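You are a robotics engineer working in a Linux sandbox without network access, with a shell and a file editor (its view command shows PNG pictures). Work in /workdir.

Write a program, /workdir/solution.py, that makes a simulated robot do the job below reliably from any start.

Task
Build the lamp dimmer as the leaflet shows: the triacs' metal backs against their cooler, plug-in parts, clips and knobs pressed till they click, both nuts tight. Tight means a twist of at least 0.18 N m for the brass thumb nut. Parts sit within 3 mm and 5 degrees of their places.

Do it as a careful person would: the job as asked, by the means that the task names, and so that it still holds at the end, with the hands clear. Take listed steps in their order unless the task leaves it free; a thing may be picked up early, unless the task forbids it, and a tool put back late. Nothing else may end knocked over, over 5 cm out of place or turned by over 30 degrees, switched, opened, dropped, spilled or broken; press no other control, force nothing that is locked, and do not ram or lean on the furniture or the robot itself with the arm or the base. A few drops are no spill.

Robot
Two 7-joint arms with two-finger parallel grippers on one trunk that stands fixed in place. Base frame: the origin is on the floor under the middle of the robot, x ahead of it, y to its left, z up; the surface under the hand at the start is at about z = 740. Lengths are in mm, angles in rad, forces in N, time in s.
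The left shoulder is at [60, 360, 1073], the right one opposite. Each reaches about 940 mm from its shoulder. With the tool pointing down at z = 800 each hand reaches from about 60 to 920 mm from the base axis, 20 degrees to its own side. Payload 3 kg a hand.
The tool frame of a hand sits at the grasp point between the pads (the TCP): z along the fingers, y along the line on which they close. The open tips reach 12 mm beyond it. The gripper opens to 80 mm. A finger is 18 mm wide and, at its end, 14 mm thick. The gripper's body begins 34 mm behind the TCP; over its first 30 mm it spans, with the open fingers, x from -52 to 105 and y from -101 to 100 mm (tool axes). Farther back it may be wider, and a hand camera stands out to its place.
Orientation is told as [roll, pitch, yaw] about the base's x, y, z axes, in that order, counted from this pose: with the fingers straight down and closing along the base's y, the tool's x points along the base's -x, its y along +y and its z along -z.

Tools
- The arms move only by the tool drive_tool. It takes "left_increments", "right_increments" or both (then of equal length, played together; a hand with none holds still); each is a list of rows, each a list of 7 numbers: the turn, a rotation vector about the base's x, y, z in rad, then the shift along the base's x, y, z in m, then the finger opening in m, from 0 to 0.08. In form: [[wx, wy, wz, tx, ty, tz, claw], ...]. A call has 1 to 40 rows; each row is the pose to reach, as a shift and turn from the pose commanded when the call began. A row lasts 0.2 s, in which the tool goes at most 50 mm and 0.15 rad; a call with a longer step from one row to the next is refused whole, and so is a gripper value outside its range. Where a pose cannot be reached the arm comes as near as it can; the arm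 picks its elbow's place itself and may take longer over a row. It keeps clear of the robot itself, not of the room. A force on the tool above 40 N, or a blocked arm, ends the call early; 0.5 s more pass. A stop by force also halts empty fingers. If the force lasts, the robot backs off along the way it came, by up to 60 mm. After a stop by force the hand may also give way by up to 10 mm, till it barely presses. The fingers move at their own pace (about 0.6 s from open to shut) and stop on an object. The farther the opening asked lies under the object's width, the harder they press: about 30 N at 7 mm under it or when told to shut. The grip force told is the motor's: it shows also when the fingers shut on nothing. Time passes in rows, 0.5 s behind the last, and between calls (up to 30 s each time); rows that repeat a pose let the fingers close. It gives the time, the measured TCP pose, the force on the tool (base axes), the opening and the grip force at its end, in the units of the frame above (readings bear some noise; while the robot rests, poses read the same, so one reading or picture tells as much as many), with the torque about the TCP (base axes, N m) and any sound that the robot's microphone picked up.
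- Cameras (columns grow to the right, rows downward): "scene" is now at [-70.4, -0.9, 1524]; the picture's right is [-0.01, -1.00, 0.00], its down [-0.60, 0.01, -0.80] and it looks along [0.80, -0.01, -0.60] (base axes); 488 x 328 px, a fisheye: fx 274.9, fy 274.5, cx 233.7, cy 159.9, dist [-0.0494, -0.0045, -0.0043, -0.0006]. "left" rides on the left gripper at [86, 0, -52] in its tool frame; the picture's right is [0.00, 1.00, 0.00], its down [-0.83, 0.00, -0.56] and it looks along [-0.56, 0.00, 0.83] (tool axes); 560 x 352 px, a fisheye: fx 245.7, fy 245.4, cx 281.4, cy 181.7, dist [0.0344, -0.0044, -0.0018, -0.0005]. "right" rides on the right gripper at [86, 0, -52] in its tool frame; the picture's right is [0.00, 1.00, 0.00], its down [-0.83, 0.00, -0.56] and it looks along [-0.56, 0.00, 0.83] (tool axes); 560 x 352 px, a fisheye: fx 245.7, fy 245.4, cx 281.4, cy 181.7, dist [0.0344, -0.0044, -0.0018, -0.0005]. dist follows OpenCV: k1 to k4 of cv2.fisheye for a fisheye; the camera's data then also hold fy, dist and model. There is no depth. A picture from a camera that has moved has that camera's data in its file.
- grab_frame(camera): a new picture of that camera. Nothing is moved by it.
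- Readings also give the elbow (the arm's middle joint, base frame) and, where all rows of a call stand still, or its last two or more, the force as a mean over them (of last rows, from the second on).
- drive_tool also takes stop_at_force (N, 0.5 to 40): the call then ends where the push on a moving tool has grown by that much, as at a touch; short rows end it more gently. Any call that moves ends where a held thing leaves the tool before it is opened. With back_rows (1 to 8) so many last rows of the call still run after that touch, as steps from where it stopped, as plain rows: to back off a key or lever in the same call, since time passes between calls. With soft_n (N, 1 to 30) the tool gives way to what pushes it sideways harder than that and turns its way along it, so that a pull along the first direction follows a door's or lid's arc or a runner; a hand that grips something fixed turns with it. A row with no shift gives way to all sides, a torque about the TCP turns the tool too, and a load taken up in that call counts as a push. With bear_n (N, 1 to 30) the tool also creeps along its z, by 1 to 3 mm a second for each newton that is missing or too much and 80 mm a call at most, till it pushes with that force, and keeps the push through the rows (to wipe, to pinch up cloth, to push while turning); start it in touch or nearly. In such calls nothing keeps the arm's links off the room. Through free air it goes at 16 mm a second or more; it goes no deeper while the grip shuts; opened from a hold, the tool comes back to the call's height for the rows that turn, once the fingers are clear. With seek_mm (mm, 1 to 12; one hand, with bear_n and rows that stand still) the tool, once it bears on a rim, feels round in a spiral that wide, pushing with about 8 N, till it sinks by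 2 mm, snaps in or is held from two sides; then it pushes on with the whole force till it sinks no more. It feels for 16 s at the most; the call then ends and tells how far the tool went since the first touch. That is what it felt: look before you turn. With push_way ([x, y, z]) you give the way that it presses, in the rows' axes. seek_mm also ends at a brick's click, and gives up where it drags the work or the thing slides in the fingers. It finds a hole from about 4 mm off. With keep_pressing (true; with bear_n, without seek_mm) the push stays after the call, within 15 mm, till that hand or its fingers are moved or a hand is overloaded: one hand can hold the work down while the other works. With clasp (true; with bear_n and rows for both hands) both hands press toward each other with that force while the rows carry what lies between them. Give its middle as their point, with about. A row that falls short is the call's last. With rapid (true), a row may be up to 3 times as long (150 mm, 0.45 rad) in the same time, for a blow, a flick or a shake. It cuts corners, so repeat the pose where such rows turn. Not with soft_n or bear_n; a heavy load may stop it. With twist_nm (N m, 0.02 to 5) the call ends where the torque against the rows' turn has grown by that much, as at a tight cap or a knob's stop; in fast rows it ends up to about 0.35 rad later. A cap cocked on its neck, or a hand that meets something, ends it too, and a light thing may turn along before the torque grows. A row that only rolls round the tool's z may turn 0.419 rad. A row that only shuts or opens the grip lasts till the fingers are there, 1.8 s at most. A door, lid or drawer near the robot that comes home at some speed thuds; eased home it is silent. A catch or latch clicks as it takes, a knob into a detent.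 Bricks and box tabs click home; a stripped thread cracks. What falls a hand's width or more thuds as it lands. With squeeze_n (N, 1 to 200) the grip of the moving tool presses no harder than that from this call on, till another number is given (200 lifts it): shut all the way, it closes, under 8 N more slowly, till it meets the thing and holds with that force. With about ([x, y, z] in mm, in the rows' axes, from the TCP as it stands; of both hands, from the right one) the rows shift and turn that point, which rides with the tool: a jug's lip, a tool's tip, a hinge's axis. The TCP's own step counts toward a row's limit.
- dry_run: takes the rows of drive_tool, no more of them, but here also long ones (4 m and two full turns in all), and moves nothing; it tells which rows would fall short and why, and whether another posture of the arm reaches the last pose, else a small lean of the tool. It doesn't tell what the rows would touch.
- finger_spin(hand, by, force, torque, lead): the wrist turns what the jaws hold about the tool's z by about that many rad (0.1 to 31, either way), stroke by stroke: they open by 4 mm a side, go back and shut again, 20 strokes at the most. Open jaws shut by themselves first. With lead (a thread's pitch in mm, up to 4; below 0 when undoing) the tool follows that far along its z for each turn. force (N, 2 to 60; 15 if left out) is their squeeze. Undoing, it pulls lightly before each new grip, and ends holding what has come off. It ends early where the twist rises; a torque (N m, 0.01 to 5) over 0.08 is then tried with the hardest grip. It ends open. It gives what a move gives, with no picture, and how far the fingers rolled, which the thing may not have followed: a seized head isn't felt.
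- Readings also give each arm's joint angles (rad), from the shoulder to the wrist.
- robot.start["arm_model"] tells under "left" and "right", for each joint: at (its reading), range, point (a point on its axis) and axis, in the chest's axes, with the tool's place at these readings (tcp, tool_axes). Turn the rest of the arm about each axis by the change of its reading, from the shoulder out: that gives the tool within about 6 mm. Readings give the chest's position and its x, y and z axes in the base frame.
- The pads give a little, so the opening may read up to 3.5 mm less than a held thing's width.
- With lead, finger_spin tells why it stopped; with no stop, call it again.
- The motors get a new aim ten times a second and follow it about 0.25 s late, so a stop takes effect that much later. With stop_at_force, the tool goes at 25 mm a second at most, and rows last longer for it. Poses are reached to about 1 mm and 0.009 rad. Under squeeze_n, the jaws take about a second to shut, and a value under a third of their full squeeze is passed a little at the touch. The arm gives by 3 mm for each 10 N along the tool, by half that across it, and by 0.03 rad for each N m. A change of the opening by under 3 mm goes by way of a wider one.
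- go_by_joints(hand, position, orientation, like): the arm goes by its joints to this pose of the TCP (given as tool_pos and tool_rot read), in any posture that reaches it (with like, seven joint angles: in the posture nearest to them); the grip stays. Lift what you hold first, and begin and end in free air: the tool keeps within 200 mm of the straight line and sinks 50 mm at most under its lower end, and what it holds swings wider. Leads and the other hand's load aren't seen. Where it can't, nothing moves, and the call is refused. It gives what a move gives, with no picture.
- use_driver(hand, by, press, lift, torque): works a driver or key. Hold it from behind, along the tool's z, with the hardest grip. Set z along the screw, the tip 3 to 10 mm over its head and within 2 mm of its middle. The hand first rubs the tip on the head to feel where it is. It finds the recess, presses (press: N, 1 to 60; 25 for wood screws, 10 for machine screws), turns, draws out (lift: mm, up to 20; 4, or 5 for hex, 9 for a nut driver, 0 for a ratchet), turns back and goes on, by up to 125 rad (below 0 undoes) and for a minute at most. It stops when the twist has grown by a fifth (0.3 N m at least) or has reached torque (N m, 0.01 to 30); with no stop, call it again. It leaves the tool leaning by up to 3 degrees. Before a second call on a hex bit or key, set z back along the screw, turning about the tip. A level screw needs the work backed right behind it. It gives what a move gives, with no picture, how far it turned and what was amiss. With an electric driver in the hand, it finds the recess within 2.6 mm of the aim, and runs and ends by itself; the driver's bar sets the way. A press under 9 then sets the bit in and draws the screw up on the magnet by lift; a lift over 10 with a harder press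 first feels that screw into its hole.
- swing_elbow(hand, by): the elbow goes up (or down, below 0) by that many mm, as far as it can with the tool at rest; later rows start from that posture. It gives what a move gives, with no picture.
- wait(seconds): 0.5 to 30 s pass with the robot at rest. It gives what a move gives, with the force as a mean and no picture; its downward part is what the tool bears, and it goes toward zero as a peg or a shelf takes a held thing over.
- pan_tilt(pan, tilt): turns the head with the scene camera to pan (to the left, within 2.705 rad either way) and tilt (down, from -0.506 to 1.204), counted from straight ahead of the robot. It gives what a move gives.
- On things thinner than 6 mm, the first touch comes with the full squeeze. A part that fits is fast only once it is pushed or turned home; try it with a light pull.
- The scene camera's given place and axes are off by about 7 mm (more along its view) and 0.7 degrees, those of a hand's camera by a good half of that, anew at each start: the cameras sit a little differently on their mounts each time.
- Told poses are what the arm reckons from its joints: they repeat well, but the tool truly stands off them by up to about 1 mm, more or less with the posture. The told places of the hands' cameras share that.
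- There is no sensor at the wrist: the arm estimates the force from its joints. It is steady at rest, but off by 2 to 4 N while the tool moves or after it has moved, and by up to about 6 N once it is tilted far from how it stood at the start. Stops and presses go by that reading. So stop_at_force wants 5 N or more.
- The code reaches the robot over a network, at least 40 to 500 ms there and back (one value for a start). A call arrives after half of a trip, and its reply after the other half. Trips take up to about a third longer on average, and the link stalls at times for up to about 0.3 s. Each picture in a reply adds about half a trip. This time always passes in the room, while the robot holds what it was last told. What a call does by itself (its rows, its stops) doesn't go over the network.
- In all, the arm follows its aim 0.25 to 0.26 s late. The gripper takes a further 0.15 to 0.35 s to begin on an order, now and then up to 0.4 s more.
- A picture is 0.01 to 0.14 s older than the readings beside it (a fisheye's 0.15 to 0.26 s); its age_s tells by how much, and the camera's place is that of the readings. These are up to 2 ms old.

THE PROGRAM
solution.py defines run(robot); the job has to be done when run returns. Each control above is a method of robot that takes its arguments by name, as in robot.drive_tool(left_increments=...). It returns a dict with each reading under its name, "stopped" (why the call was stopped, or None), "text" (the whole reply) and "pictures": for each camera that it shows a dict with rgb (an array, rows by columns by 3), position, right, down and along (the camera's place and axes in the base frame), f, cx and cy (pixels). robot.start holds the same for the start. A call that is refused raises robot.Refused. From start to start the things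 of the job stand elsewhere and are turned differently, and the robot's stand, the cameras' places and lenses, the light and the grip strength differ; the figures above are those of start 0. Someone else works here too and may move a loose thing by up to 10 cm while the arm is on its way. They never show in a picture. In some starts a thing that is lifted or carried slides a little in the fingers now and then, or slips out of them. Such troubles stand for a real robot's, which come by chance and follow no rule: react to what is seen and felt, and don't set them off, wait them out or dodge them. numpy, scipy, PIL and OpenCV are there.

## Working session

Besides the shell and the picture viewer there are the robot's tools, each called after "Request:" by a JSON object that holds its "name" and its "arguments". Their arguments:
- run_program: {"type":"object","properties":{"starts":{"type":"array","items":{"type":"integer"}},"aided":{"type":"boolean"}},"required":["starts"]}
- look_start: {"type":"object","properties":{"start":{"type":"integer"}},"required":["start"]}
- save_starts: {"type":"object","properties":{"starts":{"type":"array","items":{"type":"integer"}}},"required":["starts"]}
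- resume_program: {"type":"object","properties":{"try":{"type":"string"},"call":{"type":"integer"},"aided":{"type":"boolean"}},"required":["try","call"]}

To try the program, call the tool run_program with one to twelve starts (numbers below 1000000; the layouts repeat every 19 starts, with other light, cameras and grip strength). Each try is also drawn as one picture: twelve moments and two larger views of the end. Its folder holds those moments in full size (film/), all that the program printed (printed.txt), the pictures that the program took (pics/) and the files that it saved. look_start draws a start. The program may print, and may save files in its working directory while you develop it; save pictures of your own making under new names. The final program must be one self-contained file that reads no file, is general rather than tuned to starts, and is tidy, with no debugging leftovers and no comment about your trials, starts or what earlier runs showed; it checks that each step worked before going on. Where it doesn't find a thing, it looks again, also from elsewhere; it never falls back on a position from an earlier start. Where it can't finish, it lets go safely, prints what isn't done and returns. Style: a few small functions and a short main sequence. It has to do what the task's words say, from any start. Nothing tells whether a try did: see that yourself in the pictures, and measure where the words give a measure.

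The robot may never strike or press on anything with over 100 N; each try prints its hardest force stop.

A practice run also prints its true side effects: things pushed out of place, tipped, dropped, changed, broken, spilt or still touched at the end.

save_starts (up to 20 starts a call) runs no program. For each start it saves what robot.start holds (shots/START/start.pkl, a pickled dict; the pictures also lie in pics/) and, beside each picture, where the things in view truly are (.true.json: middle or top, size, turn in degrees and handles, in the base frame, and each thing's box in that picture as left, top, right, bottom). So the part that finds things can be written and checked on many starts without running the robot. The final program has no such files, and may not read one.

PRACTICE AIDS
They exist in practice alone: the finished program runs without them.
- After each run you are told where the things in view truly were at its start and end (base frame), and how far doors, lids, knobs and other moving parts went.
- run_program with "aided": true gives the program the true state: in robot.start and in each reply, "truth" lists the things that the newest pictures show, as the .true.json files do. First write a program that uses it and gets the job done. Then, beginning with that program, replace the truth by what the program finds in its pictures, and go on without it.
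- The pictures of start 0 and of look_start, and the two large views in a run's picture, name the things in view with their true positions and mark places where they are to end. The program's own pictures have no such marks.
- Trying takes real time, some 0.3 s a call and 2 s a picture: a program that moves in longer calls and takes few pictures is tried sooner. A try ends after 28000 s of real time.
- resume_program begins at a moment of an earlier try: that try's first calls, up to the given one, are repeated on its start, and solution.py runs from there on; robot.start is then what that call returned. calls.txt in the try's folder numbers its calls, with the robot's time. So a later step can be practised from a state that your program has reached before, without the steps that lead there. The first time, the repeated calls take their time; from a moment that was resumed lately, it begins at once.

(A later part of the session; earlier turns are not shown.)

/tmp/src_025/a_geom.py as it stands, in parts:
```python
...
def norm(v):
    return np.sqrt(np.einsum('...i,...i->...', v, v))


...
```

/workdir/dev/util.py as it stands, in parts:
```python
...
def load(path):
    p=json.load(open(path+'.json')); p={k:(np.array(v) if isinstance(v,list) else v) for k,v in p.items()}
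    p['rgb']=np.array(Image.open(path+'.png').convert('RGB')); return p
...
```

Request:
{"name": "run_program", "arguments": {"starts": [100,101,102,103,104,105,106,107,108,109]}}

```text
start 100: the program ran to its end; ended at 1972 s after 947 calls; force stops 0; side effects: none; picture: runs/026_start100/film.png
truly, at the start (base frame, mm): dimmer board middle [721.0, -177.0, 795.0], turned 122.0 degrees; triac cooler middle [535.0, -229.0, 760.0], turned -77.0 degrees; dimmer cover middle [719.0, 412.0, 793.0], turned -167.0 degrees; power triac middle [490.0, -95.0, 766.0], turned -90.0 degrees; power triac middle [490.0, -140.0, 766.0], turned -90.0 degrees; spring clip middle [550.0, -95.0, 763.0], turned -90.0 degrees; spring clip middle [592.0, -147.0, 761.0], turned 129.0 degrees; ring choke middle [427.0, 408.0, 747.0], turned 77.0 degrees; ring choke middle [460.0, 70.0, 755.0], turned 77.0 degrees; mains capacitor middle [706.0, 109.0, 753.0], turned 78.0 degrees; mains capacitor middle [759.0, 281.0, 752.0], turned 32.0 degrees; plug-in fuse middle [528.0, 440.0, 753.0], turned -85.0 degrees; brass thumb nut middle [443.0, -114.0, 749.0], turned -150.0 degrees; brass thumb nut middle [443.0, -373.0, 747.0], turned -1.0 degrees; dimmer knob middle [661.0, 229.0, 756.0], turned 156.0 degrees; dimmer knob middle [574.0, 252.0, 756.0], turned 163.0 degrees
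truly, at the end (base frame, mm): dimmer board middle [604.0, 65.0, 805.0], turned -90.0 degrees; triac cooler middle [646.0, 65.0, 784.0], turned -89.0 degrees; dimmer cover middle [604.0, 66.0, 806.0], turned -89.0 degrees; power triac middle [631.0, 43.0, 789.0], turned -90.0 degrees; power triac middle [630.0, 87.0, 789.0], turned -89.0 degrees; spring clip middle [633.0, 43.0, 805.0], turned -89.0 degrees; spring clip middle [632.0, 87.0, 805.0], turned 91.0 degrees; ring choke middle [601.0, 7.0, 790.0], turned 90.0 degrees; ring choke middle [600.0, 123.0, 790.0], turned 90.0 degrees; mains capacitor middle [593.0, 86.0, 785.0], turned 90.0 degrees; mains capacitor middle [594.0, 44.0, 785.0], turned 90.0 degrees; plug-in fuse middle [561.0, 65.0, 784.0], turned -90.0 degrees; brass thumb nut middle [604.0, -20.0, 834.0], turned 164.0 degrees; brass thumb nut middle [604.0, 150.0, 834.0], turned 30.0 degrees; dimmer knob middle [562.0, 24.0, 838.0], turned -148.0 degrees; dimmer knob middle [561.0, 104.0, 838.0], turned -101.0 degrees
Starting again with the clip: the right arm did not get there: stopped (right hand): the held thing left the tool; the commanded pose is now the measured one
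Starting again with the choke: the choke had no room to be taken
Starting again with the capacitor: the capacitor had no room to be taken

start 101: the program ran to its end; ended at 2345 s after 1157 calls; force stops 0; side effects: none; picture: runs/026_start101/film.png
truly, at the start (base frame, mm): dimmer board middle [775.0, -195.0, 795.0], turned -90.0 degrees; triac cooler middle [668.0, -306.0, 760.0], turned 46.0 degrees; dimmer cover middle [783.0, 269.0, 794.0], turned -1.0 degrees; power triac middle [590.0, -95.0, 766.0], turned -90.0 degrees; power triac middle [590.0, -140.0, 766.0], turned -90.0 degrees; spring clip middle [609.0, -35.0, 761.0], turned -152.0 degrees; spring clip middle [633.0, -160.0, 761.0], turned 76.0 degrees; ring choke middle [539.0, -22.0, 747.0], turned -91.0 degrees; ring choke middle [816.0, 152.0, 755.0], turned -28.0 degrees; mains capacitor middle [626.0, 348.0, 753.0], turned -78.0 degrees; mains capacitor middle [557.0, 395.0, 753.0], turned 58.0 degrees; plug-in fuse middle [661.0, 450.0, 751.0], turned -103.0 degrees; brass thumb nut middle [590.0, -200.0, 755.0], turned 90.0 degrees; brass thumb nut middle [541.0, -231.0, 747.0], turned -90.0 degrees; dimmer knob middle [653.0, 225.0, 756.0], turned -90.0 degrees; dimmer knob middle [632.0, 303.0, 756.0], turned 77.0 degrees
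truly, at the end (base frame, mm): dimmer board middle [705.0, 65.0, 805.0], turned -90.0 degrees; triac cooler middle [747.0, 65.0, 784.0], turned -90.0 degrees; dimmer cover middle [705.0, 65.0, 806.0], turned -90.0 degrees; spring clip middle [733.0, 43.0, 805.0], turned 90.0 degrees; spring clip middle [733.0, 87.0, 805.0], turned 90.0 degrees; ring choke middle [702.0, 7.0, 790.0], turned -90.0 degrees; ring choke middle [702.0, 123.0, 790.0], turned 90.0 degrees; mains capacitor middle [694.0, 86.0, 786.0], turned -90.0 degrees; mains capacitor middle [694.0, 45.0, 785.0], turned -90.0 degrees; plug-in fuse middle [662.0, 65.0, 785.0], turned -90.0 degrees; brass thumb nut middle [705.0, -20.0, 834.0], turned 49.0 degrees; brass thumb nut middle [705.0, 150.0, 834.0], turned -55.0 degrees; dimmer knob middle [662.0, 105.0, 838.0], turned -83.0 degrees; dimmer knob middle [662.0, 25.0, 838.0], turned -104.0 degrees
Starting again with the choke: the choke had no room to be taken
Starting again with the choke: the choke had no room to be taken
Starting again with the choke: the choke had no room to be taken
Starting again with the choke: the choke is not where it was
Starting again with the choke: the choke had no room to be taken
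Starting again with the choke: the choke had no room to be taken
Starting again with the choke: the right arm did not get there: stopped (left hand): the held thing left the tool; the commanded pose is now the measured one

start 102: the program ran to its end; ended at 2061 s after 1032 calls; force stops 0; side effects: none; picture: runs/026_start102/film.png
truly, at the start (base frame, mm): dimmer board middle [863.0, -246.0, 791.0], turned -9.0 degrees; triac cooler middle [679.0, -199.0, 760.0], turned 108.0 degrees; dimmer cover middle [818.0, 328.0, 794.0], turned 179.0 degrees; power triac middle [590.0, -95.0, 766.0], turned -90.0 degrees; power triac middle [590.0, -140.0, 766.0], turned -90.0 degrees; spring clip middle [617.0, -87.0, 761.0], turned -90.0 degrees; spring clip middle [650.0, -140.0, 763.0], turned -90.0 degrees; ring choke middle [701.0, 437.0, 755.0], turned -90.0 degrees; ring choke middle [529.0, 106.0, 747.0], turned 57.0 degrees; mains capacitor middle [824.0, 219.0, 753.0], turned -96.0 degrees; mains capacitor middle [548.0, 254.0, 751.0], turned 148.0 degrees; plug-in fuse middle [548.0, 429.0, 750.0], turned 20.0 degrees; brass thumb nut middle [520.0, -273.0, 747.0], turned 74.0 degrees; brass thumb nut middle [659.0, -380.0, 747.0], turned 56.0 degrees; dimmer knob middle [749.0, 216.0, 756.0], turned 131.0 degrees; dimmer knob middle [648.0, 240.0, 756.0], turned 125.0 degrees
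truly, at the end (base frame, mm): dimmer board middle [705.0, 65.0, 805.0], turned -90.0 degrees; triac cooler middle [746.0, 65.0, 784.0], turned -90.0 degrees; dimmer cover middle [704.0, 64.0, 806.0], turned -90.0 degrees; power triac middle [731.0, 87.0, 789.0], turned -90.0 degrees; spring clip middle [733.0, 87.0, 805.0], turned -90.0 degrees; spring clip middle [733.0, 43.0, 805.0], turned -89.0 degrees; ring choke middle [702.0, 123.0, 791.0], turned 90.0 degrees; ring choke middle [701.0, 7.0, 790.0], turned -90.0 degrees; mains capacitor middle [694.0, 44.0, 785.0], turned -90.0 degrees; mains capacitor middle [694.0, 85.0, 785.0], turned 90.0 degrees; plug-in fuse middle [662.0, 65.0, 784.0], turned -90.0 degrees; brass thumb nut middle [705.0, -20.0, 834.0], turned 8.0 degrees; brass thumb nut middle [704.0, 150.0, 834.0], turned -5.0 degrees; dimmer knob middle [662.0, 25.0, 838.0], turned -135.0 degrees; dimmer knob middle [662.0, 105.0, 838.0], turned 61.0 degrees
Starting again with the choke: the choke had no room to be taken
Starting again with the choke: the choke had no room to be taken
Starting again with the capacitor: the capacitor cannot be handed over as it sits
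Starting again with the nut: the nut had no room to be taken

start 103: the program ran to its end; ended at 1995 s after 885 calls; force stops 0; side effects: none; picture: runs/026_start103/film.png
truly, at the start (base frame, mm): dimmer board middle [763.0, -99.0, 789.0], turned 87.0 degrees; triac cooler middle [565.0, -264.0, 767.0], turned -70.0 degrees; dimmer cover middle [667.0, 429.0, 794.0], turned 137.0 degrees; power triac middle [490.0, -95.0, 766.0], turned -90.0 degrees; power triac middle [490.0, -140.0, 766.0], turned -90.0 degrees; spring clip middle [581.0, -106.0, 761.0], turned -45.0 degrees; spring clip middle [531.0, -136.0, 761.0], turned -180.0 degrees; ring choke middle [715.0, 212.0, 755.0], turned -117.0 degrees; ring choke middle [456.0, 468.0, 747.0], turned 118.0 degrees; mains capacitor middle [473.0, 131.0, 753.0], turned -56.0 degrees; mains capacitor middle [455.0, 260.0, 753.0], turned 100.0 degrees; plug-in fuse middle [719.0, 165.0, 753.0], turned -90.0 degrees; brass thumb nut middle [541.0, -349.0, 747.0], turned 32.0 degrees; brass thumb nut middle [564.0, -408.0, 747.0], turned -130.0 degrees; dimmer knob middle [564.0, 201.0, 756.0], turned 75.0 degrees; dimmer knob middle [537.0, 261.0, 756.0], turned -142.0 degrees
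truly, at the end (base frame, mm): dimmer board middle [605.0, 65.0, 805.0], turned -90.0 degrees; triac cooler middle [646.0, 65.0, 784.0], turned -90.0 degrees; dimmer cover middle [604.0, 65.0, 806.0], turned -90.0 degrees; power triac middle [631.0, 43.0, 789.0], turned -90.0 degrees; power triac middle [631.0, 87.0, 789.0], turned -90.0 degrees; spring clip middle [633.0, 43.0, 805.0], turned -90.0 degrees; spring clip middle [633.0, 87.0, 805.0], turned -90.0 degrees; ring choke middle [601.0, 123.0, 790.0], turned 90.0 degrees; ring choke middle [601.0, 7.0, 790.0], turned -90.0 degrees; mains capacitor middle [594.0, 86.0, 785.0], turned -90.0 degrees; mains capacitor middle [594.0, 44.0, 785.0], turned 90.0 degrees; plug-in fuse middle [562.0, 65.0, 784.0], turned 90.0 degrees; brass thumb nut middle [604.0, -20.0, 834.0], turned -94.0 degrees; brass thumb nut middle [604.0, 150.0, 834.0], turned -127.0 degrees; dimmer knob middle [562.0, 105.0, 838.0], turned 86.0 degrees; dimmer knob middle [562.0, 25.0, 838.0], turned -122.0 degrees

start 104: the program ran to its end; ended at 1986 s after 1032 calls; force stops 0; side effects: none; picture: runs/026_start104/film.png
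truly, at the start (base frame, mm): dimmer board middle [765.0, -329.0, 792.0], turned -169.0 degrees; triac cooler middle [573.0, -262.0, 760.0], turned -113.0 degrees; dimmer cover middle [717.0, 351.0, 794.0], turned 109.0 degrees; power triac middle [540.0, -145.0, 766.0], turned -90.0 degrees; power triac middle [540.0, -190.0, 766.0], turned -90.0 degrees; spring clip middle [573.0, -123.0, 761.0], turned 162.0 degrees; spring clip middle [600.0, -190.0, 763.0], turned -90.0 degrees; ring choke middle [553.0, 349.0, 769.0], turned -94.0 degrees; ring choke middle [755.0, 80.0, 755.0], turned -11.0 degrees; mains capacitor middle [568.0, 426.0, 745.0], turned 82.0 degrees; mains capacitor middle [504.0, 272.0, 753.0], turned 38.0 degrees; plug-in fuse middle [529.0, 428.0, 745.0], turned 159.0 degrees; brass thumb nut middle [506.0, -246.0, 755.0], turned 9.0 degrees; brass thumb nut middle [499.0, -398.0, 747.0], turned 130.0 degrees; dimmer knob middle [608.0, 162.0, 756.0], turned 31.0 degrees; dimmer knob middle [571.0, 261.0, 756.0], turned -72.0 degrees
truly, at the end (base frame, mm): dimmer board middle [655.0, 15.0, 805.0], turned -90.0 degrees; triac cooler middle [696.0, 15.0, 784.0], turned -90.0 degrees; dimmer cover middle [655.0, 16.0, 806.0], turned -90.0 degrees; power triac middle [681.0, -7.0, 789.0], turned -89.0 degrees; power triac middle [681.0, 36.0, 789.0], turned -90.0 degrees; spring clip middle [683.0, -7.0, 805.0], turned -89.0 degrees; spring clip middle [683.0, 37.0, 805.0], turned -91.0 degrees; ring choke middle [652.0, -43.0, 790.0], turned -90.0 degrees; ring choke middle [652.0, 73.0, 790.0], turned 90.0 degrees; mains capacitor middle [644.0, -6.0, 785.0], turned -90.0 degrees; mains capacitor middle [644.0, 36.0, 785.0], turned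 90.0 degrees; plug-in fuse middle [612.0, 15.0, 784.0], turned -90.0 degrees; brass thumb nut middle [655.0, -70.0, 834.0], turned 116.0 degrees; brass thumb nut middle [655.0, 100.0, 834.0], turned 130.0 degrees; dimmer knob middle [612.0, 55.0, 838.0], turned -10.0 degrees; dimmer knob middle [612.0, -25.0, 838.0], turned 38.0 degrees
Starting again with the capacitor: the capacitor had no room to be taken
Starting again with the nut: the nut was not carried on: stopped in row 6 (right hand): the held thing left the tool; the commanded pose is now the measured one
Starting again with the nut: no clear way for the right arm
Starting again with the knob: the left arm did not get there: stopped (left hand): the held thing left the tool; the commanded pose is now the measured one

start 105: the program ran to its end; ended at 1923 s after 1019 calls; force stops 0; side effects: none; picture: runs/026_start105/film.png
truly, at the start (base frame, mm): dimmer board middle [773.0, -234.0, 795.0], turned -58.0 degrees; triac cooler middle [601.0, -309.0, 764.0], turned -75.0 degrees; dimmer cover middle [717.0, 325.0, 794.0], turned -90.0 degrees; power triac middle [540.0, -95.0, 766.0], turned -90.0 degrees; power triac middle [540.0, -140.0, 766.0], turned -90.0 degrees; spring clip middle [576.0, -89.0, 761.0], turned -11.0 degrees; spring clip middle [640.0, -143.0, 761.0], turned 117.0 degrees; ring choke middle [802.0, 133.0, 755.0], turned 72.0 degrees; ring choke middle [834.0, 205.0, 747.0], turned 34.0 degrees; mains capacitor middle [575.0, 465.0, 745.0], turned -9.0 degrees; mains capacitor middle [673.0, 466.0, 745.0], turned -172.0 degrees; plug-in fuse middle [536.0, 44.0, 753.0], turned 10.0 degrees; brass thumb nut middle [512.0, -173.0, 755.0], turned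 -93.0 degrees; brass thumb nut middle [507.0, -297.0, 755.0], turned -13.0 degrees; dimmer knob middle [603.0, 225.0, 756.0], turned -90.0 degrees; dimmer knob middle [599.0, 313.0, 756.0], turned -150.0 degrees
truly, at the end (base frame, mm): dimmer board middle [655.0, 66.0, 805.0], turned -90.0 degrees; triac cooler middle [696.0, 66.0, 784.0], turned -89.0 degrees; dimmer cover middle [655.0, 66.0, 806.0], turned -90.0 degrees; power triac middle [681.0, 44.0, 788.0], turned -90.0 degrees; power triac middle [680.0, 88.0, 789.0], turned -90.0 degrees; spring clip middle [683.0, 44.0, 805.0], turned -89.0 degrees; spring clip middle [682.0, 88.0, 805.0], turned 89.0 degrees; ring choke middle [651.0, 8.0, 791.0], turned -90.0 degrees; ring choke middle [651.0, 124.0, 790.0], turned -90.0 degrees; mains capacitor middle [644.0, 45.0, 785.0], turned 90.0 degrees; mains capacitor middle [643.0, 87.0, 785.0], turned -90.0 degrees; plug-in fuse middle [612.0, 66.0, 785.0], turned -90.0 degrees; brass thumb nut middle [654.0, -20.0, 834.0], turned -99.0 degrees; brass thumb nut middle [654.0, 150.0, 834.0], turned -39.0 degrees; dimmer knob middle [611.0, 106.0, 838.0], turned -6.0 degrees; dimmer knob middle [612.0, 26.0, 838.0], turned -96.0 degrees
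Starting again with the choke: the choke had no room to be taken
Starting again with the choke: the choke does not sit in the fingers as it did
Starting again with the choke: the choke had no room to be taken
Starting again with the capacitor: the capacitor had no room to be taken

start 106: the program ran to its end; ended at 1787 s after 936 calls; force stops 1, the hardest at 40 N; side effects: none; picture: runs/026_start106/film.png
truly, at the start (base frame, mm): dimmer board middle [660.0, -283.0, 795.0], turned -91.0 degrees; triac cooler middle [506.0, -270.0, 767.0], turned -94.0 degrees; dimmer cover middle [647.0, 374.0, 792.0], turned -54.0 degrees; power triac middle [440.0, -145.0, 766.0], turned -90.0 degrees; power triac middle [440.0, -190.0, 766.0], turned -90.0 degrees; spring clip middle [476.0, -161.0, 761.0], turned 14.0 degrees; spring clip middle [463.0, -227.0, 761.0], turned -113.0 degrees; ring choke middle [408.0, 231.0, 755.0], turned 65.0 degrees; ring choke middle [397.0, 415.0, 747.0], turned 168.0 degrees; mains capacitor middle [651.0, 165.0, 753.0], turned -7.0 degrees; mains capacitor middle [454.0, 53.0, 753.0], turned -3.0 degrees; plug-in fuse middle [477.0, 403.0, 750.0], turned 94.0 degrees; brass thumb nut middle [369.0, -301.0, 747.0], turned -173.0 degrees; brass thumb nut middle [445.0, -337.0, 755.0], turned -169.0 degrees; dimmer knob middle [481.0, 190.0, 756.0], turned -50.0 degrees; dimmer knob middle [503.0, 235.0, 756.0], turned -90.0 degrees
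truly, at the end (base frame, mm): dimmer board middle [555.0, 16.0, 805.0], turned -90.0 degrees; triac cooler middle [596.0, 16.0, 784.0], turned -90.0 degrees; dimmer cover middle [554.0, 17.0, 806.0], turned -90.0 degrees; power triac middle [581.0, -6.0, 789.0], turned -90.0 degrees; spring clip middle [583.0, -6.0, 805.0], turned 91.0 degrees; spring clip middle [582.0, 38.0, 805.0], turned -90.0 degrees; ring choke middle [551.0, -42.0, 790.0], turned -90.0 degrees; ring choke middle [551.0, 74.0, 790.0], turned 90.0 degrees; mains capacitor middle [544.0, -5.0, 785.0], turned 90.0 degrees; mains capacitor middle [544.0, 37.0, 785.0], turned 90.0 degrees; plug-in fuse middle [512.0, 15.0, 784.0], turned -90.0 degrees; brass thumb nut middle [555.0, 101.0, 834.0], turned -115.0 degrees; brass thumb nut middle [555.0, -69.0, 834.0], turned -51.0 degrees; dimmer knob middle [512.0, 56.0, 838.0], turned -32.0 degrees; dimmer knob middle [512.0, -24.0, 838.0], turned -81.0 degrees; dimmer base middle [555.0, 16.0, 792.0], turned -90.0 degrees
Starting again with the choke: the choke had no room to be taken
Starting again with the fuse: the fuse had no room to be taken
Starting again with the fuse: the right arm did not get there: stopped (right hand): the force on the tool passed its limit at 40 N (the readings are from after the stop); the commanded pose is now the measured one

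start 107: the program ran to its end; ended at 1840 s after 890 calls; force stops 0; side effects: none; picture: runs/026_start107/film.png
truly, at the start (base frame, mm): dimmer board middle [761.0, -345.0, 791.0], turned 102.0 degrees; triac cooler middle [651.0, -290.0, 771.0], turned -90.0 degrees; dimmer cover middle [780.0, 270.0, 794.0], turned 100.0 degrees; power triac middle [590.0, -145.0, 766.0], turned -90.0 degrees; power triac middle [590.0, -190.0, 766.0], turned -90.0 degrees; spring clip middle [697.0, -171.0, 761.0], turned 134.0 degrees; spring clip middle [664.0, -194.0, 761.0], turned 148.0 degrees; ring choke middle [550.0, 130.0, 752.0], turned 0.0 degrees; ring choke middle [591.0, 407.0, 759.0], turned -22.0 degrees; mains capacitor middle [644.0, 380.0, 753.0], turned -114.0 degrees; mains capacitor middle [673.0, 303.0, 753.0], turned -87.0 degrees; plug-in fuse middle [533.0, 92.0, 745.0], turned 9.0 degrees; brass thumb nut middle [546.0, -252.0, 749.0], turned 42.0 degrees; brass thumb nut middle [527.0, -349.0, 747.0], turned -129.0 degrees; dimmer knob middle [634.0, 162.0, 756.0], turned -155.0 degrees; dimmer knob middle [630.0, 283.0, 756.0], turned -78.0 degrees
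truly, at the end (base frame, mm): dimmer board middle [705.0, 14.0, 805.0], turned -90.0 degrees; triac cooler middle [746.0, 14.0, 784.0], turned -90.0 degrees; dimmer cover middle [705.0, 14.0, 806.0], turned -90.0 degrees; power triac middle [731.0, -7.0, 789.0], turned -90.0 degrees; spring clip middle [732.0, -8.0, 805.0], turned -90.0 degrees; spring clip middle [732.0, 36.0, 805.0], turned -90.0 degrees; ring choke middle [701.0, -44.0, 790.0], turned -90.0 degrees; ring choke middle [701.0, 72.0, 790.0], turned -90.0 degrees; mains capacitor middle [694.0, 35.0, 785.0], turned -90.0 degrees; mains capacitor middle [694.0, -7.0, 786.0], turned 90.0 degrees; plug-in fuse middle [662.0, 14.0, 784.0], turned 90.0 degrees; brass thumb nut middle [704.0, -70.0, 834.0], turned -4.0 degrees; brass thumb nut middle [705.0, 100.0, 834.0], turned 134.0 degrees; dimmer knob middle [662.0, 54.0, 838.0], turned -101.0 degrees; dimmer knob middle [662.0, -26.0, 838.0], turned 172.0 degrees
Starting again with the clip: the clip is not where it was
Starting again with the choke: the choke had no room to be taken
Starting again with the capacitor: the capacitor had no room to be taken
Starting again with the capacitor: the capacitor had no room to be taken

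start 108: the program ran to its end; ended at 2122 s after 1059 calls; force stops 0; side effects: none; picture: runs/026_start108/film.png
truly, at the start (base frame, mm): dimmer board middle [796.0, -361.0, 792.0], turned -77.0 degrees; triac cooler middle [568.0, -294.0, 770.0], turned 4.0 degrees; dimmer cover middle [717.0, 225.0, 794.0], turned -90.0 degrees; power triac middle [540.0, -195.0, 766.0], turned -90.0 degrees; power triac middle [540.0, -240.0, 766.0], turned -90.0 degrees; spring clip middle [601.0, -168.0, 761.0], turned 151.0 degrees; spring clip middle [578.0, -231.0, 761.0], turned 103.0 degrees; ring choke middle [537.0, 341.0, 755.0], turned -12.0 degrees; ring choke middle [474.0, 276.0, 747.0], turned -36.0 degrees; mains capacitor middle [823.0, 159.0, 745.0], turned -164.0 degrees; mains capacitor middle [487.0, 167.0, 745.0], turned -19.0 degrees; plug-in fuse middle [528.0, 2.0, 753.0], turned -160.0 degrees; brass thumb nut middle [474.0, -327.0, 747.0], turned -155.0 degrees; brass thumb nut middle [489.0, -378.0, 747.0], turned 58.0 degrees; dimmer knob middle [603.0, 125.0, 756.0], turned -90.0 degrees; dimmer knob middle [600.0, 198.0, 756.0], turned 38.0 degrees
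truly, at the end (base frame, mm): dimmer board middle [655.0, -34.0, 805.0], turned -90.0 degrees; triac cooler middle [697.0, -34.0, 784.0], turned -90.0 degrees; dimmer cover middle [654.0, -34.0, 806.0], turned -90.0 degrees; power triac middle [681.0, -12.0, 789.0], turned -90.0 degrees; spring clip middle [683.0, -56.0, 805.0], turned 90.0 degrees; spring clip middle [683.0, -12.0, 805.0], turned 90.0 degrees; ring choke middle [652.0, -92.0, 790.0], turned -90.0 degrees; ring choke middle [651.0, 24.0, 790.0], turned 90.0 degrees; mains capacitor middle [644.0, -55.0, 785.0], turned -90.0 degrees; mains capacitor middle [644.0, -14.0, 785.0], turned 90.0 degrees; plug-in fuse middle [612.0, -34.0, 784.0], turned 90.0 degrees; brass thumb nut middle [655.0, -120.0, 834.0], turned 110.0 degrees; brass thumb nut middle [654.0, 50.0, 834.0], turned 170.0 degrees; dimmer knob middle [612.0, 5.0, 838.0], turned 3.0 degrees; dimmer knob middle [612.0, -75.0, 838.0], turned -55.0 degrees
Starting again with the choke: the choke had no room to be taken
Starting again with the fuse: no clear way for the right arm
Starting again with the capacitor: the capacitor had no room to be taken
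Starting again with the capacitor: the capacitor had no room to be taken
Starting again with the capacitor: the capacitor had no room to be taken

start 109: the program ran to its end; ended at 1889 s after 872 calls; force stops 0; side effects: none; picture: runs/026_start109/film.png
truly, at the start (base frame, mm): dimmer board middle [689.0, -177.0, 795.0], turned -37.0 degrees; triac cooler middle [551.0, -240.0, 771.0], turned -90.0 degrees; dimmer cover middle [719.0, 390.0, 793.0], turned -72.0 degrees; power triac middle [490.0, -95.0, 766.0], turned -90.0 degrees; power triac middle [490.0, -140.0, 766.0], turned -90.0 degrees; spring clip middle [550.0, -95.0, 763.0], turned -90.0 degrees; spring clip middle [550.0, -140.0, 763.0], turned -90.0 degrees; ring choke middle [485.0, 452.0, 753.0], turned -99.0 degrees; ring choke middle [692.0, 234.0, 755.0], turned -125.0 degrees; mains capacitor middle [446.0, 72.0, 749.0], turned 113.0 degrees; mains capacitor middle [466.0, 312.0, 753.0], turned 50.0 degrees; plug-in fuse middle [716.0, 121.0, 753.0], turned -117.0 degrees; brass thumb nut middle [490.0, -200.0, 755.0], turned 90.0 degrees; brass thumb nut middle [443.0, -235.0, 749.0], turned 53.0 degrees; dimmer knob middle [529.0, 227.0, 756.0], turned -172.0 degrees; dimmer knob middle [526.0, 343.0, 756.0], turned 36.0 degrees
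truly, at the end (base frame, mm): dimmer board middle [604.0, 66.0, 805.0], turned -90.0 degrees; triac cooler middle [645.0, 66.0, 784.0], turned -90.0 degrees; dimmer cover middle [604.0, 66.0, 806.0], turned -90.0 degrees; power triac middle [630.0, 44.0, 789.0], turned -90.0 degrees; power triac middle [630.0, 88.0, 788.0], turned -90.0 degrees; spring clip middle [632.0, 44.0, 805.0], turned -90.0 degrees; spring clip middle [632.0, 88.0, 805.0], turned -91.0 degrees; ring choke middle [600.0, 8.0, 790.0], turned -90.0 degrees; ring choke middle [600.0, 124.0, 790.0], turned 90.0 degrees; mains capacitor middle [593.0, 86.0, 785.0], turned -90.0 degrees; mains capacitor middle [593.0, 45.0, 785.0], turned -90.0 degrees; plug-in fuse middle [561.0, 66.0, 784.0], turned -90.0 degrees; brass thumb nut middle [604.0, -19.0, 834.0], turned 63.0 degrees; brass thumb nut middle [604.0, 151.0, 834.0], turned 174.0 degrees; dimmer knob middle [561.0, 106.0, 838.0], turned -85.0 degrees; dimmer knob middle [561.0, 26.0, 838.0], turned 3.0 degrees
Starting again with the choke: the choke had no room to be taken
Starting again with the capacitor: the capacitor had no room to be taken
```

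```bash
cd /workdir; ls runs/026_start100; head -c 1500 runs/026_start100/calls.txt; echo; cat dev/audit.py; for s in 100 101 102 103 104 105 106 107 108 109; do echo $s; grep -c -i snap runs/026_start$s/calls.txt; done
```

```text
calls.txt
film
film.png
pics
printed.txt
solution.py
1 1.6 s go_by_joints
2 3.2 s go_by_joints
3 3.4 s grab_frame
4 5.3 s go_by_joints
5 5.5 s grab_frame
6 6.8 s drive_tool
7 9.0 s go_by_joints
8 9.2 s grab_frame
9 11.8 s go_by_joints
10 12.0 s grab_frame
11 13.4 s drive_tool
12 15.0 s go_by_joints
13 15.2 s grab_frame
14 16.7 s drive_tool
15 19.3 s go_by_joints
16 19.4 s grab_frame
17 22.4 s go_by_joints
18 24.2 s go_by_joints
19 24.4 s grab_frame
20 26.3 s go_by_joints
21 26.4 s grab_frame
22 28.0 s drive_tool
23 30.1 s go_by_joints
24 30.3 s grab_frame
25 32.9 s go_by_joints
26 33.1 s grab_frame
27 34.5 s drive_tool
28 36.3 s go_by_joints
29 36.5 s grab_frame
30 38.0 s drive_tool
31 40.6 s go_by_joints
32 40.8 s grab_frame
33 69.5 s go_by_joints
34 69.7 s grab_frame
35 72.2 s go_by_joints
36 73.4 s go_by_joints
37 73.5 s grab_frame
38 79.7 s drive_tool
39 80.8 s go_by_joints
40 83.5 s go_by_joints
41 84.5 s go_by_joints
42 84.7 s grab_frame
43 87.2 s drive_tool
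44 87.4 s grab_frame
45 89.5 s drive_tool
46 90.5 s drive_tool
47 91.6 s drive_tool
48 92.7 s drive_tool
49 94.0 s drive_tool
50 95.9 s drive_tool
51 97.0 s go_by_joints
52 100.4 s go_by_joints
53 100.6 s grab_frame
54 102.5 s drive_tool
55 103.4 s drive_tool
56 107.9 s go_by_joints
57 109.7 s go_by_joints
58 109.8 s grab_frame
59 110.1 s grab_frame
60 111.5 s drive_tool
61 112.6 s drive_tool
62 113.6 s drive_tool
63 113.8 s grab_frame
64 114.1 s grab_frame
65 115.5 s drive_tool
66 116.5 s drive_tool
67 117.6 s drive_tool
68 117.8 s grab_frame
69 118.1 s grab_frame
70
exec(open('/workdir/dev/lib.py').read())
import re
for d in sys.argv[1:]:
    start,calls=light(d)
    sn=[k for k,(n,kw,r) in enumerate(calls) if not isinstance(r,str) and 'snap' in r.get('heard','')]
    other=[(k,r['heard']) for k,(n,kw,r) in enumerate(calls) if not isinstance(r,str) and r.get('heard') and r['heard']!='snap']
    tw=[(kw['torque'],round(abs(r[kw['hand']+'_wrist_torque'][2]),2),r['stopped'][22:75]) for n,kw,r in calls if n=='finger_spin' and not isinstance(r,str) and r['stopped']]
    L=open(d+'/log.txt').read(); blocks=re.split(r'\[\d+\] ([A-Z]+) \[ t=',L)[1:]
    no=[n for n,b in zip(blocks[::2],blocks[1::2]) if n in 'TRIAC CLIP CHOKE FUSE CAPACITOR KNOB' and 'snap' not in b]
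    print(d[5:],len(sn),'no snap:',no,other,tw)
100
0
101
0
102
0
103
0
104
0
105
0
106
0
107
0
108
0
109
0
```

View /workdir/runs/026_start101/film.png

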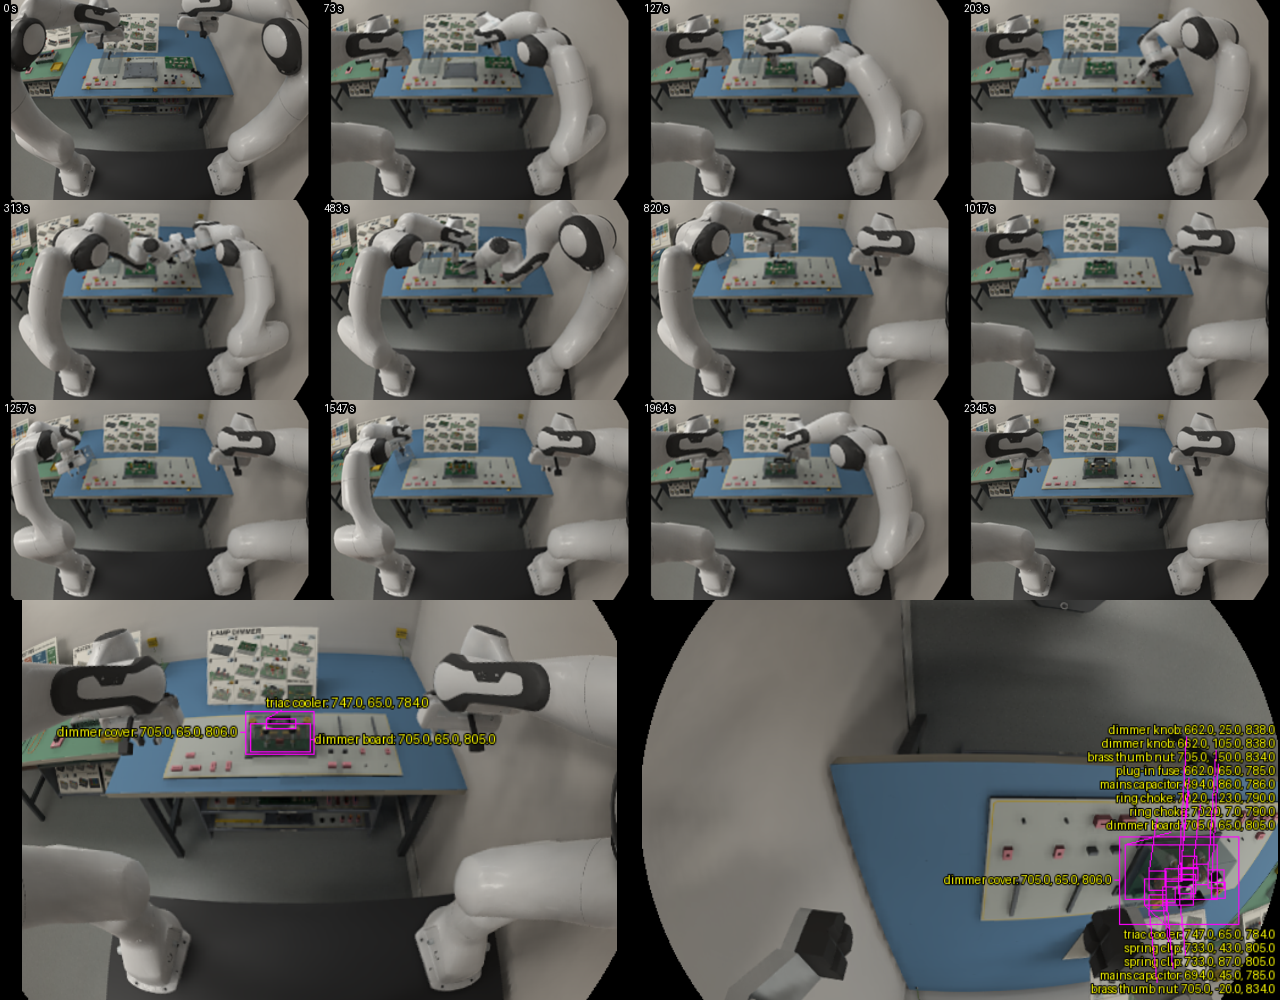

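```bash
cd /workdir && ls runs/026_start101/pics | head -8; ls runs/026_start101/pics | wc -l; cat runs/026_start101/pics/$(ls runs/026_start101/pics | grep json | sed -n 30p); echo; cat runs/026_start101/printed.txt; grep -n finger_spin runs/026_start101/calls.txt; ls runs/026_start101/film; cat dev/lib.py | head -60
```

```text
000_left.json
000_left.png
000_right.json
000_right.png
000_scene.json
000_scene.png
003_left.json
003_left.png
592
{"position": [710.6, 168.9, 942.1], "right": [1.0, -0.0032, -0.0048], "down": [0.001, -0.7228, 0.6909], "along": [-0.0057, -0.6909, -0.7228], "f": 245.7, "cx": 281.4, "cy": 181.7, "fy": 245.4, "dist": [0.0344, -0.0044, -0.0018, -0.0005], "model": "fisheye", "age_s": 0.222}
Starting again with the choke: the choke had no room to be taken
Starting again with the choke: the choke had no room to be taken
Starting again with the choke: the choke had no room to be taken
Starting again with the choke: the choke is not where it was
Starting again with the choke: the choke had no room to be taken
Starting again with the choke: the choke had no room to be taken
Starting again with the choke: the right arm did not get there: stopped (left hand): the held thing left the tool; the commanded pose is now the measured one
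979:979 1695.4 s finger_spin
984:984 1754.2 s finger_spin
988:988 1802.2 s finger_spin
992:992 1860.0 s finger_spin
997:997 1884.2 s finger_spin
1002:1002 1920.5 s finger_spin
1007:1007 1964.4 s finger_spin
1010:1010 1979.2 s finger_spin
1053:1053 2085.3 s finger_spin
1058:1058 2143.7 s finger_spin
1063:1063 2192.3 s finger_spin
1066:1066 2222.0 s finger_spin
00_0s.png
01_73s.png
02_127s.png
03_203s.png
04_313s.png
05_483s.png
06_820s.png
07_1017s.png
08_1257s.png
09_1547s.png
10_1964s.png
11_2345s.png
import sys,os,glob,json,pickle,time
os.chdir('/workdir'); sys.path.insert(0,'/workdir/dev')
import util
from util import save,sheet
from PIL import Image
for _f in sorted(glob.glob('/workdir/src/*.py')): exec(compile(open(_f).read(),_f,'exec'),globals())
np.set_printoptions(precision=2,suppress=True,linewidth=170)
def oldviews(d):
    import ba
    P=ba.loadrun(d); cal=pickle.load(open(d+'/cal.pkl','rb')) if os.path.exists(d+'/cal.pkl') else None
    V=[]
    for p in P:
        q=ba.fix(p,cal[p['cam']]) if cal else p
        v=View(p,pose(q['position'],util.camR(q)),[Thing(hand(round(p["w"]*2)/2),pose(p["tp"],p["tR"]))],(150,150,140)); v.name=p['name']; v.cam=p['cam']; v.tool=pose(p['tp'],p['tR']); v.w=p['w']
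        v.told=pose(p['position'],util.camR(p))
        V.append(v)
    return V
def draw(view,things,others=(),s=3,crop=None,gamma=.7,res=False):
    im=(255*np.clip(view.rgb*.6,0,1)**gamma).astype(np.uint8)
    im=cv2.resize(im,None,fx=s,fy=s,interpolation=cv2.INTER_CUBIC)
    for t in things:
        pt,px,n,c=outline(view,t,[o for o in list(things)+list(others) if o is not t]+view.hands,3000)
        for p in px: cv2.circle(im,tuple(np.round(((p+.5)*s-.5)*16).astype(int)),10,(255,0,255),-1,cv2.LINE_AA,4)
    if crop is not None:
        if isinstance(crop,(int,float)):
            c=view.project(things[0].middle); crop=(c[0]-crop,c[1]-crop,c[0]+crop,c[1]+crop)
        x0,y0,x1,y1=[int(a*s) for a in crop]; im=np.pad(im,((900,900),(900,900),(0,0)))[y0+900:y1+900,x0+900:x1+900]
    return im
def show(T): 
    return '%s rpy %s'%(T[:3,3].round(2),Rotation.from_matrix(T[:3,:3]).as_euler('xyz',degrees=True).round(2))
def fit_dims(build,p,frames,views,others,reaches=(5,4,3,3,2,2,2),spread=2.,spacing=1.5,extra=None):
    """build(**p) -> solids; frames: one pose per view (or one for all); fits all entries of p"""
    p=dict(p); keys=list(p)
    if isinstance(frames,np.ndarray) and frames.ndim==2: frames=[frames]*len(views)
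    for r in reaches:
        S=build(**p); sh=[Shape([s],spacing) for s in S]; idx=[i for i,s in enumerate(S) if not s.faint]
        D=[]
        for k in keys:
            S2=build(**{**p,k:p[k]+.05}); d=[]
            for a,b in zip(S,S2):
                A=np.eye(4); A[:3]=np.linalg.lstsq(np.c_[a.corners,np.ones(len(a.corners))],b.corners,rcond=None)[0].T; d.append((A-np.eye(4))/.05)
            D.append(d)
        D=np.array(D); whole=Shape(S)
        def sights(step):
            A=np.eye(4)+np.tensordot(step,D,1)
            return [(v,v.T,Thing(sh[i],F@A[i]),[Thing(whole,F)]+others+v.hands) for v,F in zip(views,frames) for i in idx]
        st,e=adjust(sights,np.ones(len(keys))*spread,(r,))
        for k,s in zip(keys,st): p[k]+=s
    print({k:round(float(v),2) for k,v in p.items()},'ev %.2f n %d'%(e.mean(),len(e)))
    return p
class _A: pass
def unpack(d):
    v=View(dict(rgb=d['rgb'],f=d['focal'][0],fy=d['focal'][1],cx=d['centre'][0],cy=d['centre'][1],dist=d['bend'][:-1][::-1]),d['T'],[Thing(LINK if isinstance(w,str) else hand(round(w*2)/2),T) for w,T in d['hands']],d['white'])
    v.tool=d['tool']; v.side=d['side']; return v
def collected(d):
    D=pickle.load(open(d+'/views.pkl','rb')); D['survey']=[unpack(v) for v in D['survey']]; D['close']=[(t,[unpack(v) for v in s]) for t,s in D['close']]
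    D['fixed']=[Thing(s,D['kit']) for s in (KIT,TABLE,WALL,*HOLDERS)]; return D
NAMES={'dimmer board':'board','dimmer cover':'cover','triac cooler':'cooler','power triac':'triac','spring clip':'clip','ring choke':'choke','plug-in fuse':'fuse','mains capacitor':'capacitor','brass thumb nut':'nut','dimmer knob':'knob'}
RUNS=['runs/009_start2']+['runs/010_start%d'%s for s in (0,3,7,9,12,16,20,32)]
def tilt_yaw(T): return np.degrees(np.arccos(np.clip(T[2,2],-1,1))),np.degrees(np.arctan2(T[1,0],T[0,0]))
```

```bash
cd /workdir && cat > dev/tri.py <<'E'
import sys,glob,json,numpy as np,cv2
def proj(c,P):
    R=np.array([c['right'],c['down'],c['along']]); p=(np.atleast_2d(P)-c['position'])@R.T
    th=np.arctan2(np.hypot(p[:,0],p[:,1]),p[:,2]); k=c['dist']; d=th*(1+k[0]*th**2+k[1]*th**4+k[2]*th**6+k[3]*th**8)
    r=np.hypot(p[:,0],p[:,1])+1e-9
    return np.c_[c['cx']+c['f']*d*p[:,0]/r,c['cy']+c['fy']*d*p[:,1]/r],p[:,2]
def crops(run,bx,by,lo,hi,n=4):
    P=np.array([bx+26,by,792.]); out=[]
    for j in sorted(glob.glob(run+'/pics/*.json'),key=lambda s:int(s.split('/')[-1].split('_')[0])):
        k=int(j.split('/')[-1].split('_')[0]); c=json.load(open(j))
        if 'scene' in j or not lo<=k<=hi: continue
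        px,z=proj(c,P); v=np.array(c['position'])-P; d=np.linalg.norm(v)
        if z[0]>0 and d<230 and 70<px[0,0]<490 and 50<px[0,1]<300 and v[0]/d<-.3: out.append((k,j,px[0],d,v[0]/d))
    return out
if __name__=='__main__':
    rows=[]
    for a in sys.argv[2:]:
        run,bx,by,lo,hi=a.split(','); C=crops('runs/'+run,*map(int,(bx,by,lo,hi)))
        print(run,[c[0] for c in C]); row=[]
        ks=sorted(set(np.linspace(0,len(C)-1,5).round().astype(int))) if C else []
        for i in ks:
            k,j,px,d,_=C[i]; im=cv2.imread(j[:-4]+'png'); h=int(55*246/d)
            im=cv2.getRectSubPix(im,(2*h,int(1.5*h)),tuple(map(float,px))); im=cv2.resize(im,(320,240),interpolation=cv2.INTER_CUBIC)
            im=(255*(im/255.)**.65).astype(np.uint8); cv2.putText(im,f'{run[-3:]}:{k}',(3,14),0,.5,(0,255,255),1); row.append(im)
        row+=[np.zeros((240,320,3),np.uint8)]*(5-len(row)); rows.append(np.hstack(row))
    cv2.imwrite(sys.argv[1],np.vstack(rows))
E
python3 dev/tri.py /tmp/tri.png 026_start101,705,65,150,900 026_start102,705,65,150,750 026_start106,555,16,150,680 026_start107,705,14,150,650 026_start108,655,-34,150,800
```

```text
026_start101 [763, 836]
026_start102 [593, 598, 603, 608, 617, 621]
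026_start106 [578, 582, 587, 592, 600]
026_start107 [500, 505, 510, 519]
026_start108 [511, 521, 524, 543, 578, 583, 588, 593, 602]
```

View /tmp/tri.png

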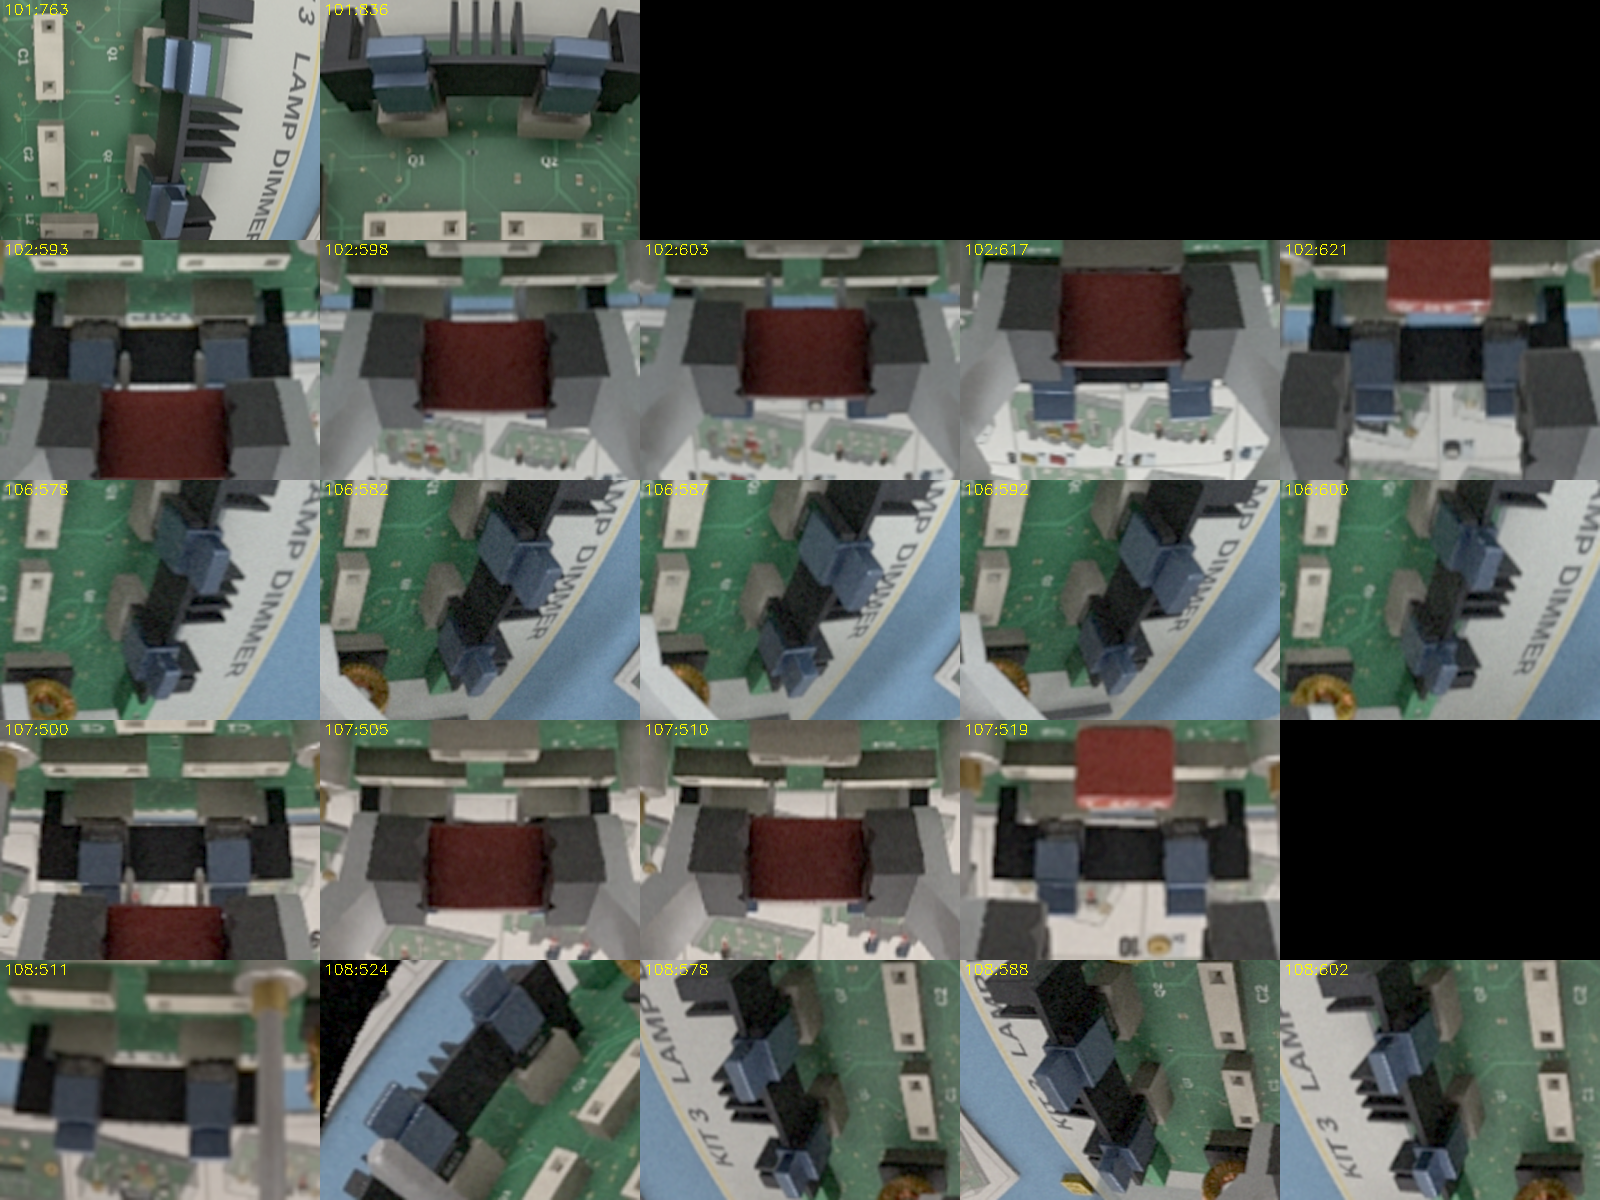

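```bash
cd /workdir && sed -i 's/v\[0\]\/d<-.3/v[0]\/d<float(__import__("os").environ.get("SIDE",-.3))/' dev/tri.py && SIDE=1 python3 dev/tri.py /tmp/tri.png 026_start101,705,65,90,175 026_start101,705,65,175,330 026_start106,555,16,90,175 026_start106,555,16,175,330
```

```text
026_start101 [112, 118, 123, 129, 139, 166, 172]
026_start101 [177, 187, 232, 237, 242, 247, 257, 261, 284, 288, 293, 303, 325, 329]
026_start106 [97, 115, 120, 125, 135, 159, 165, 170]
026_start106 [180, 206, 210, 215, 224, 248, 253, 259, 267, 291, 295, 300, 310]
```

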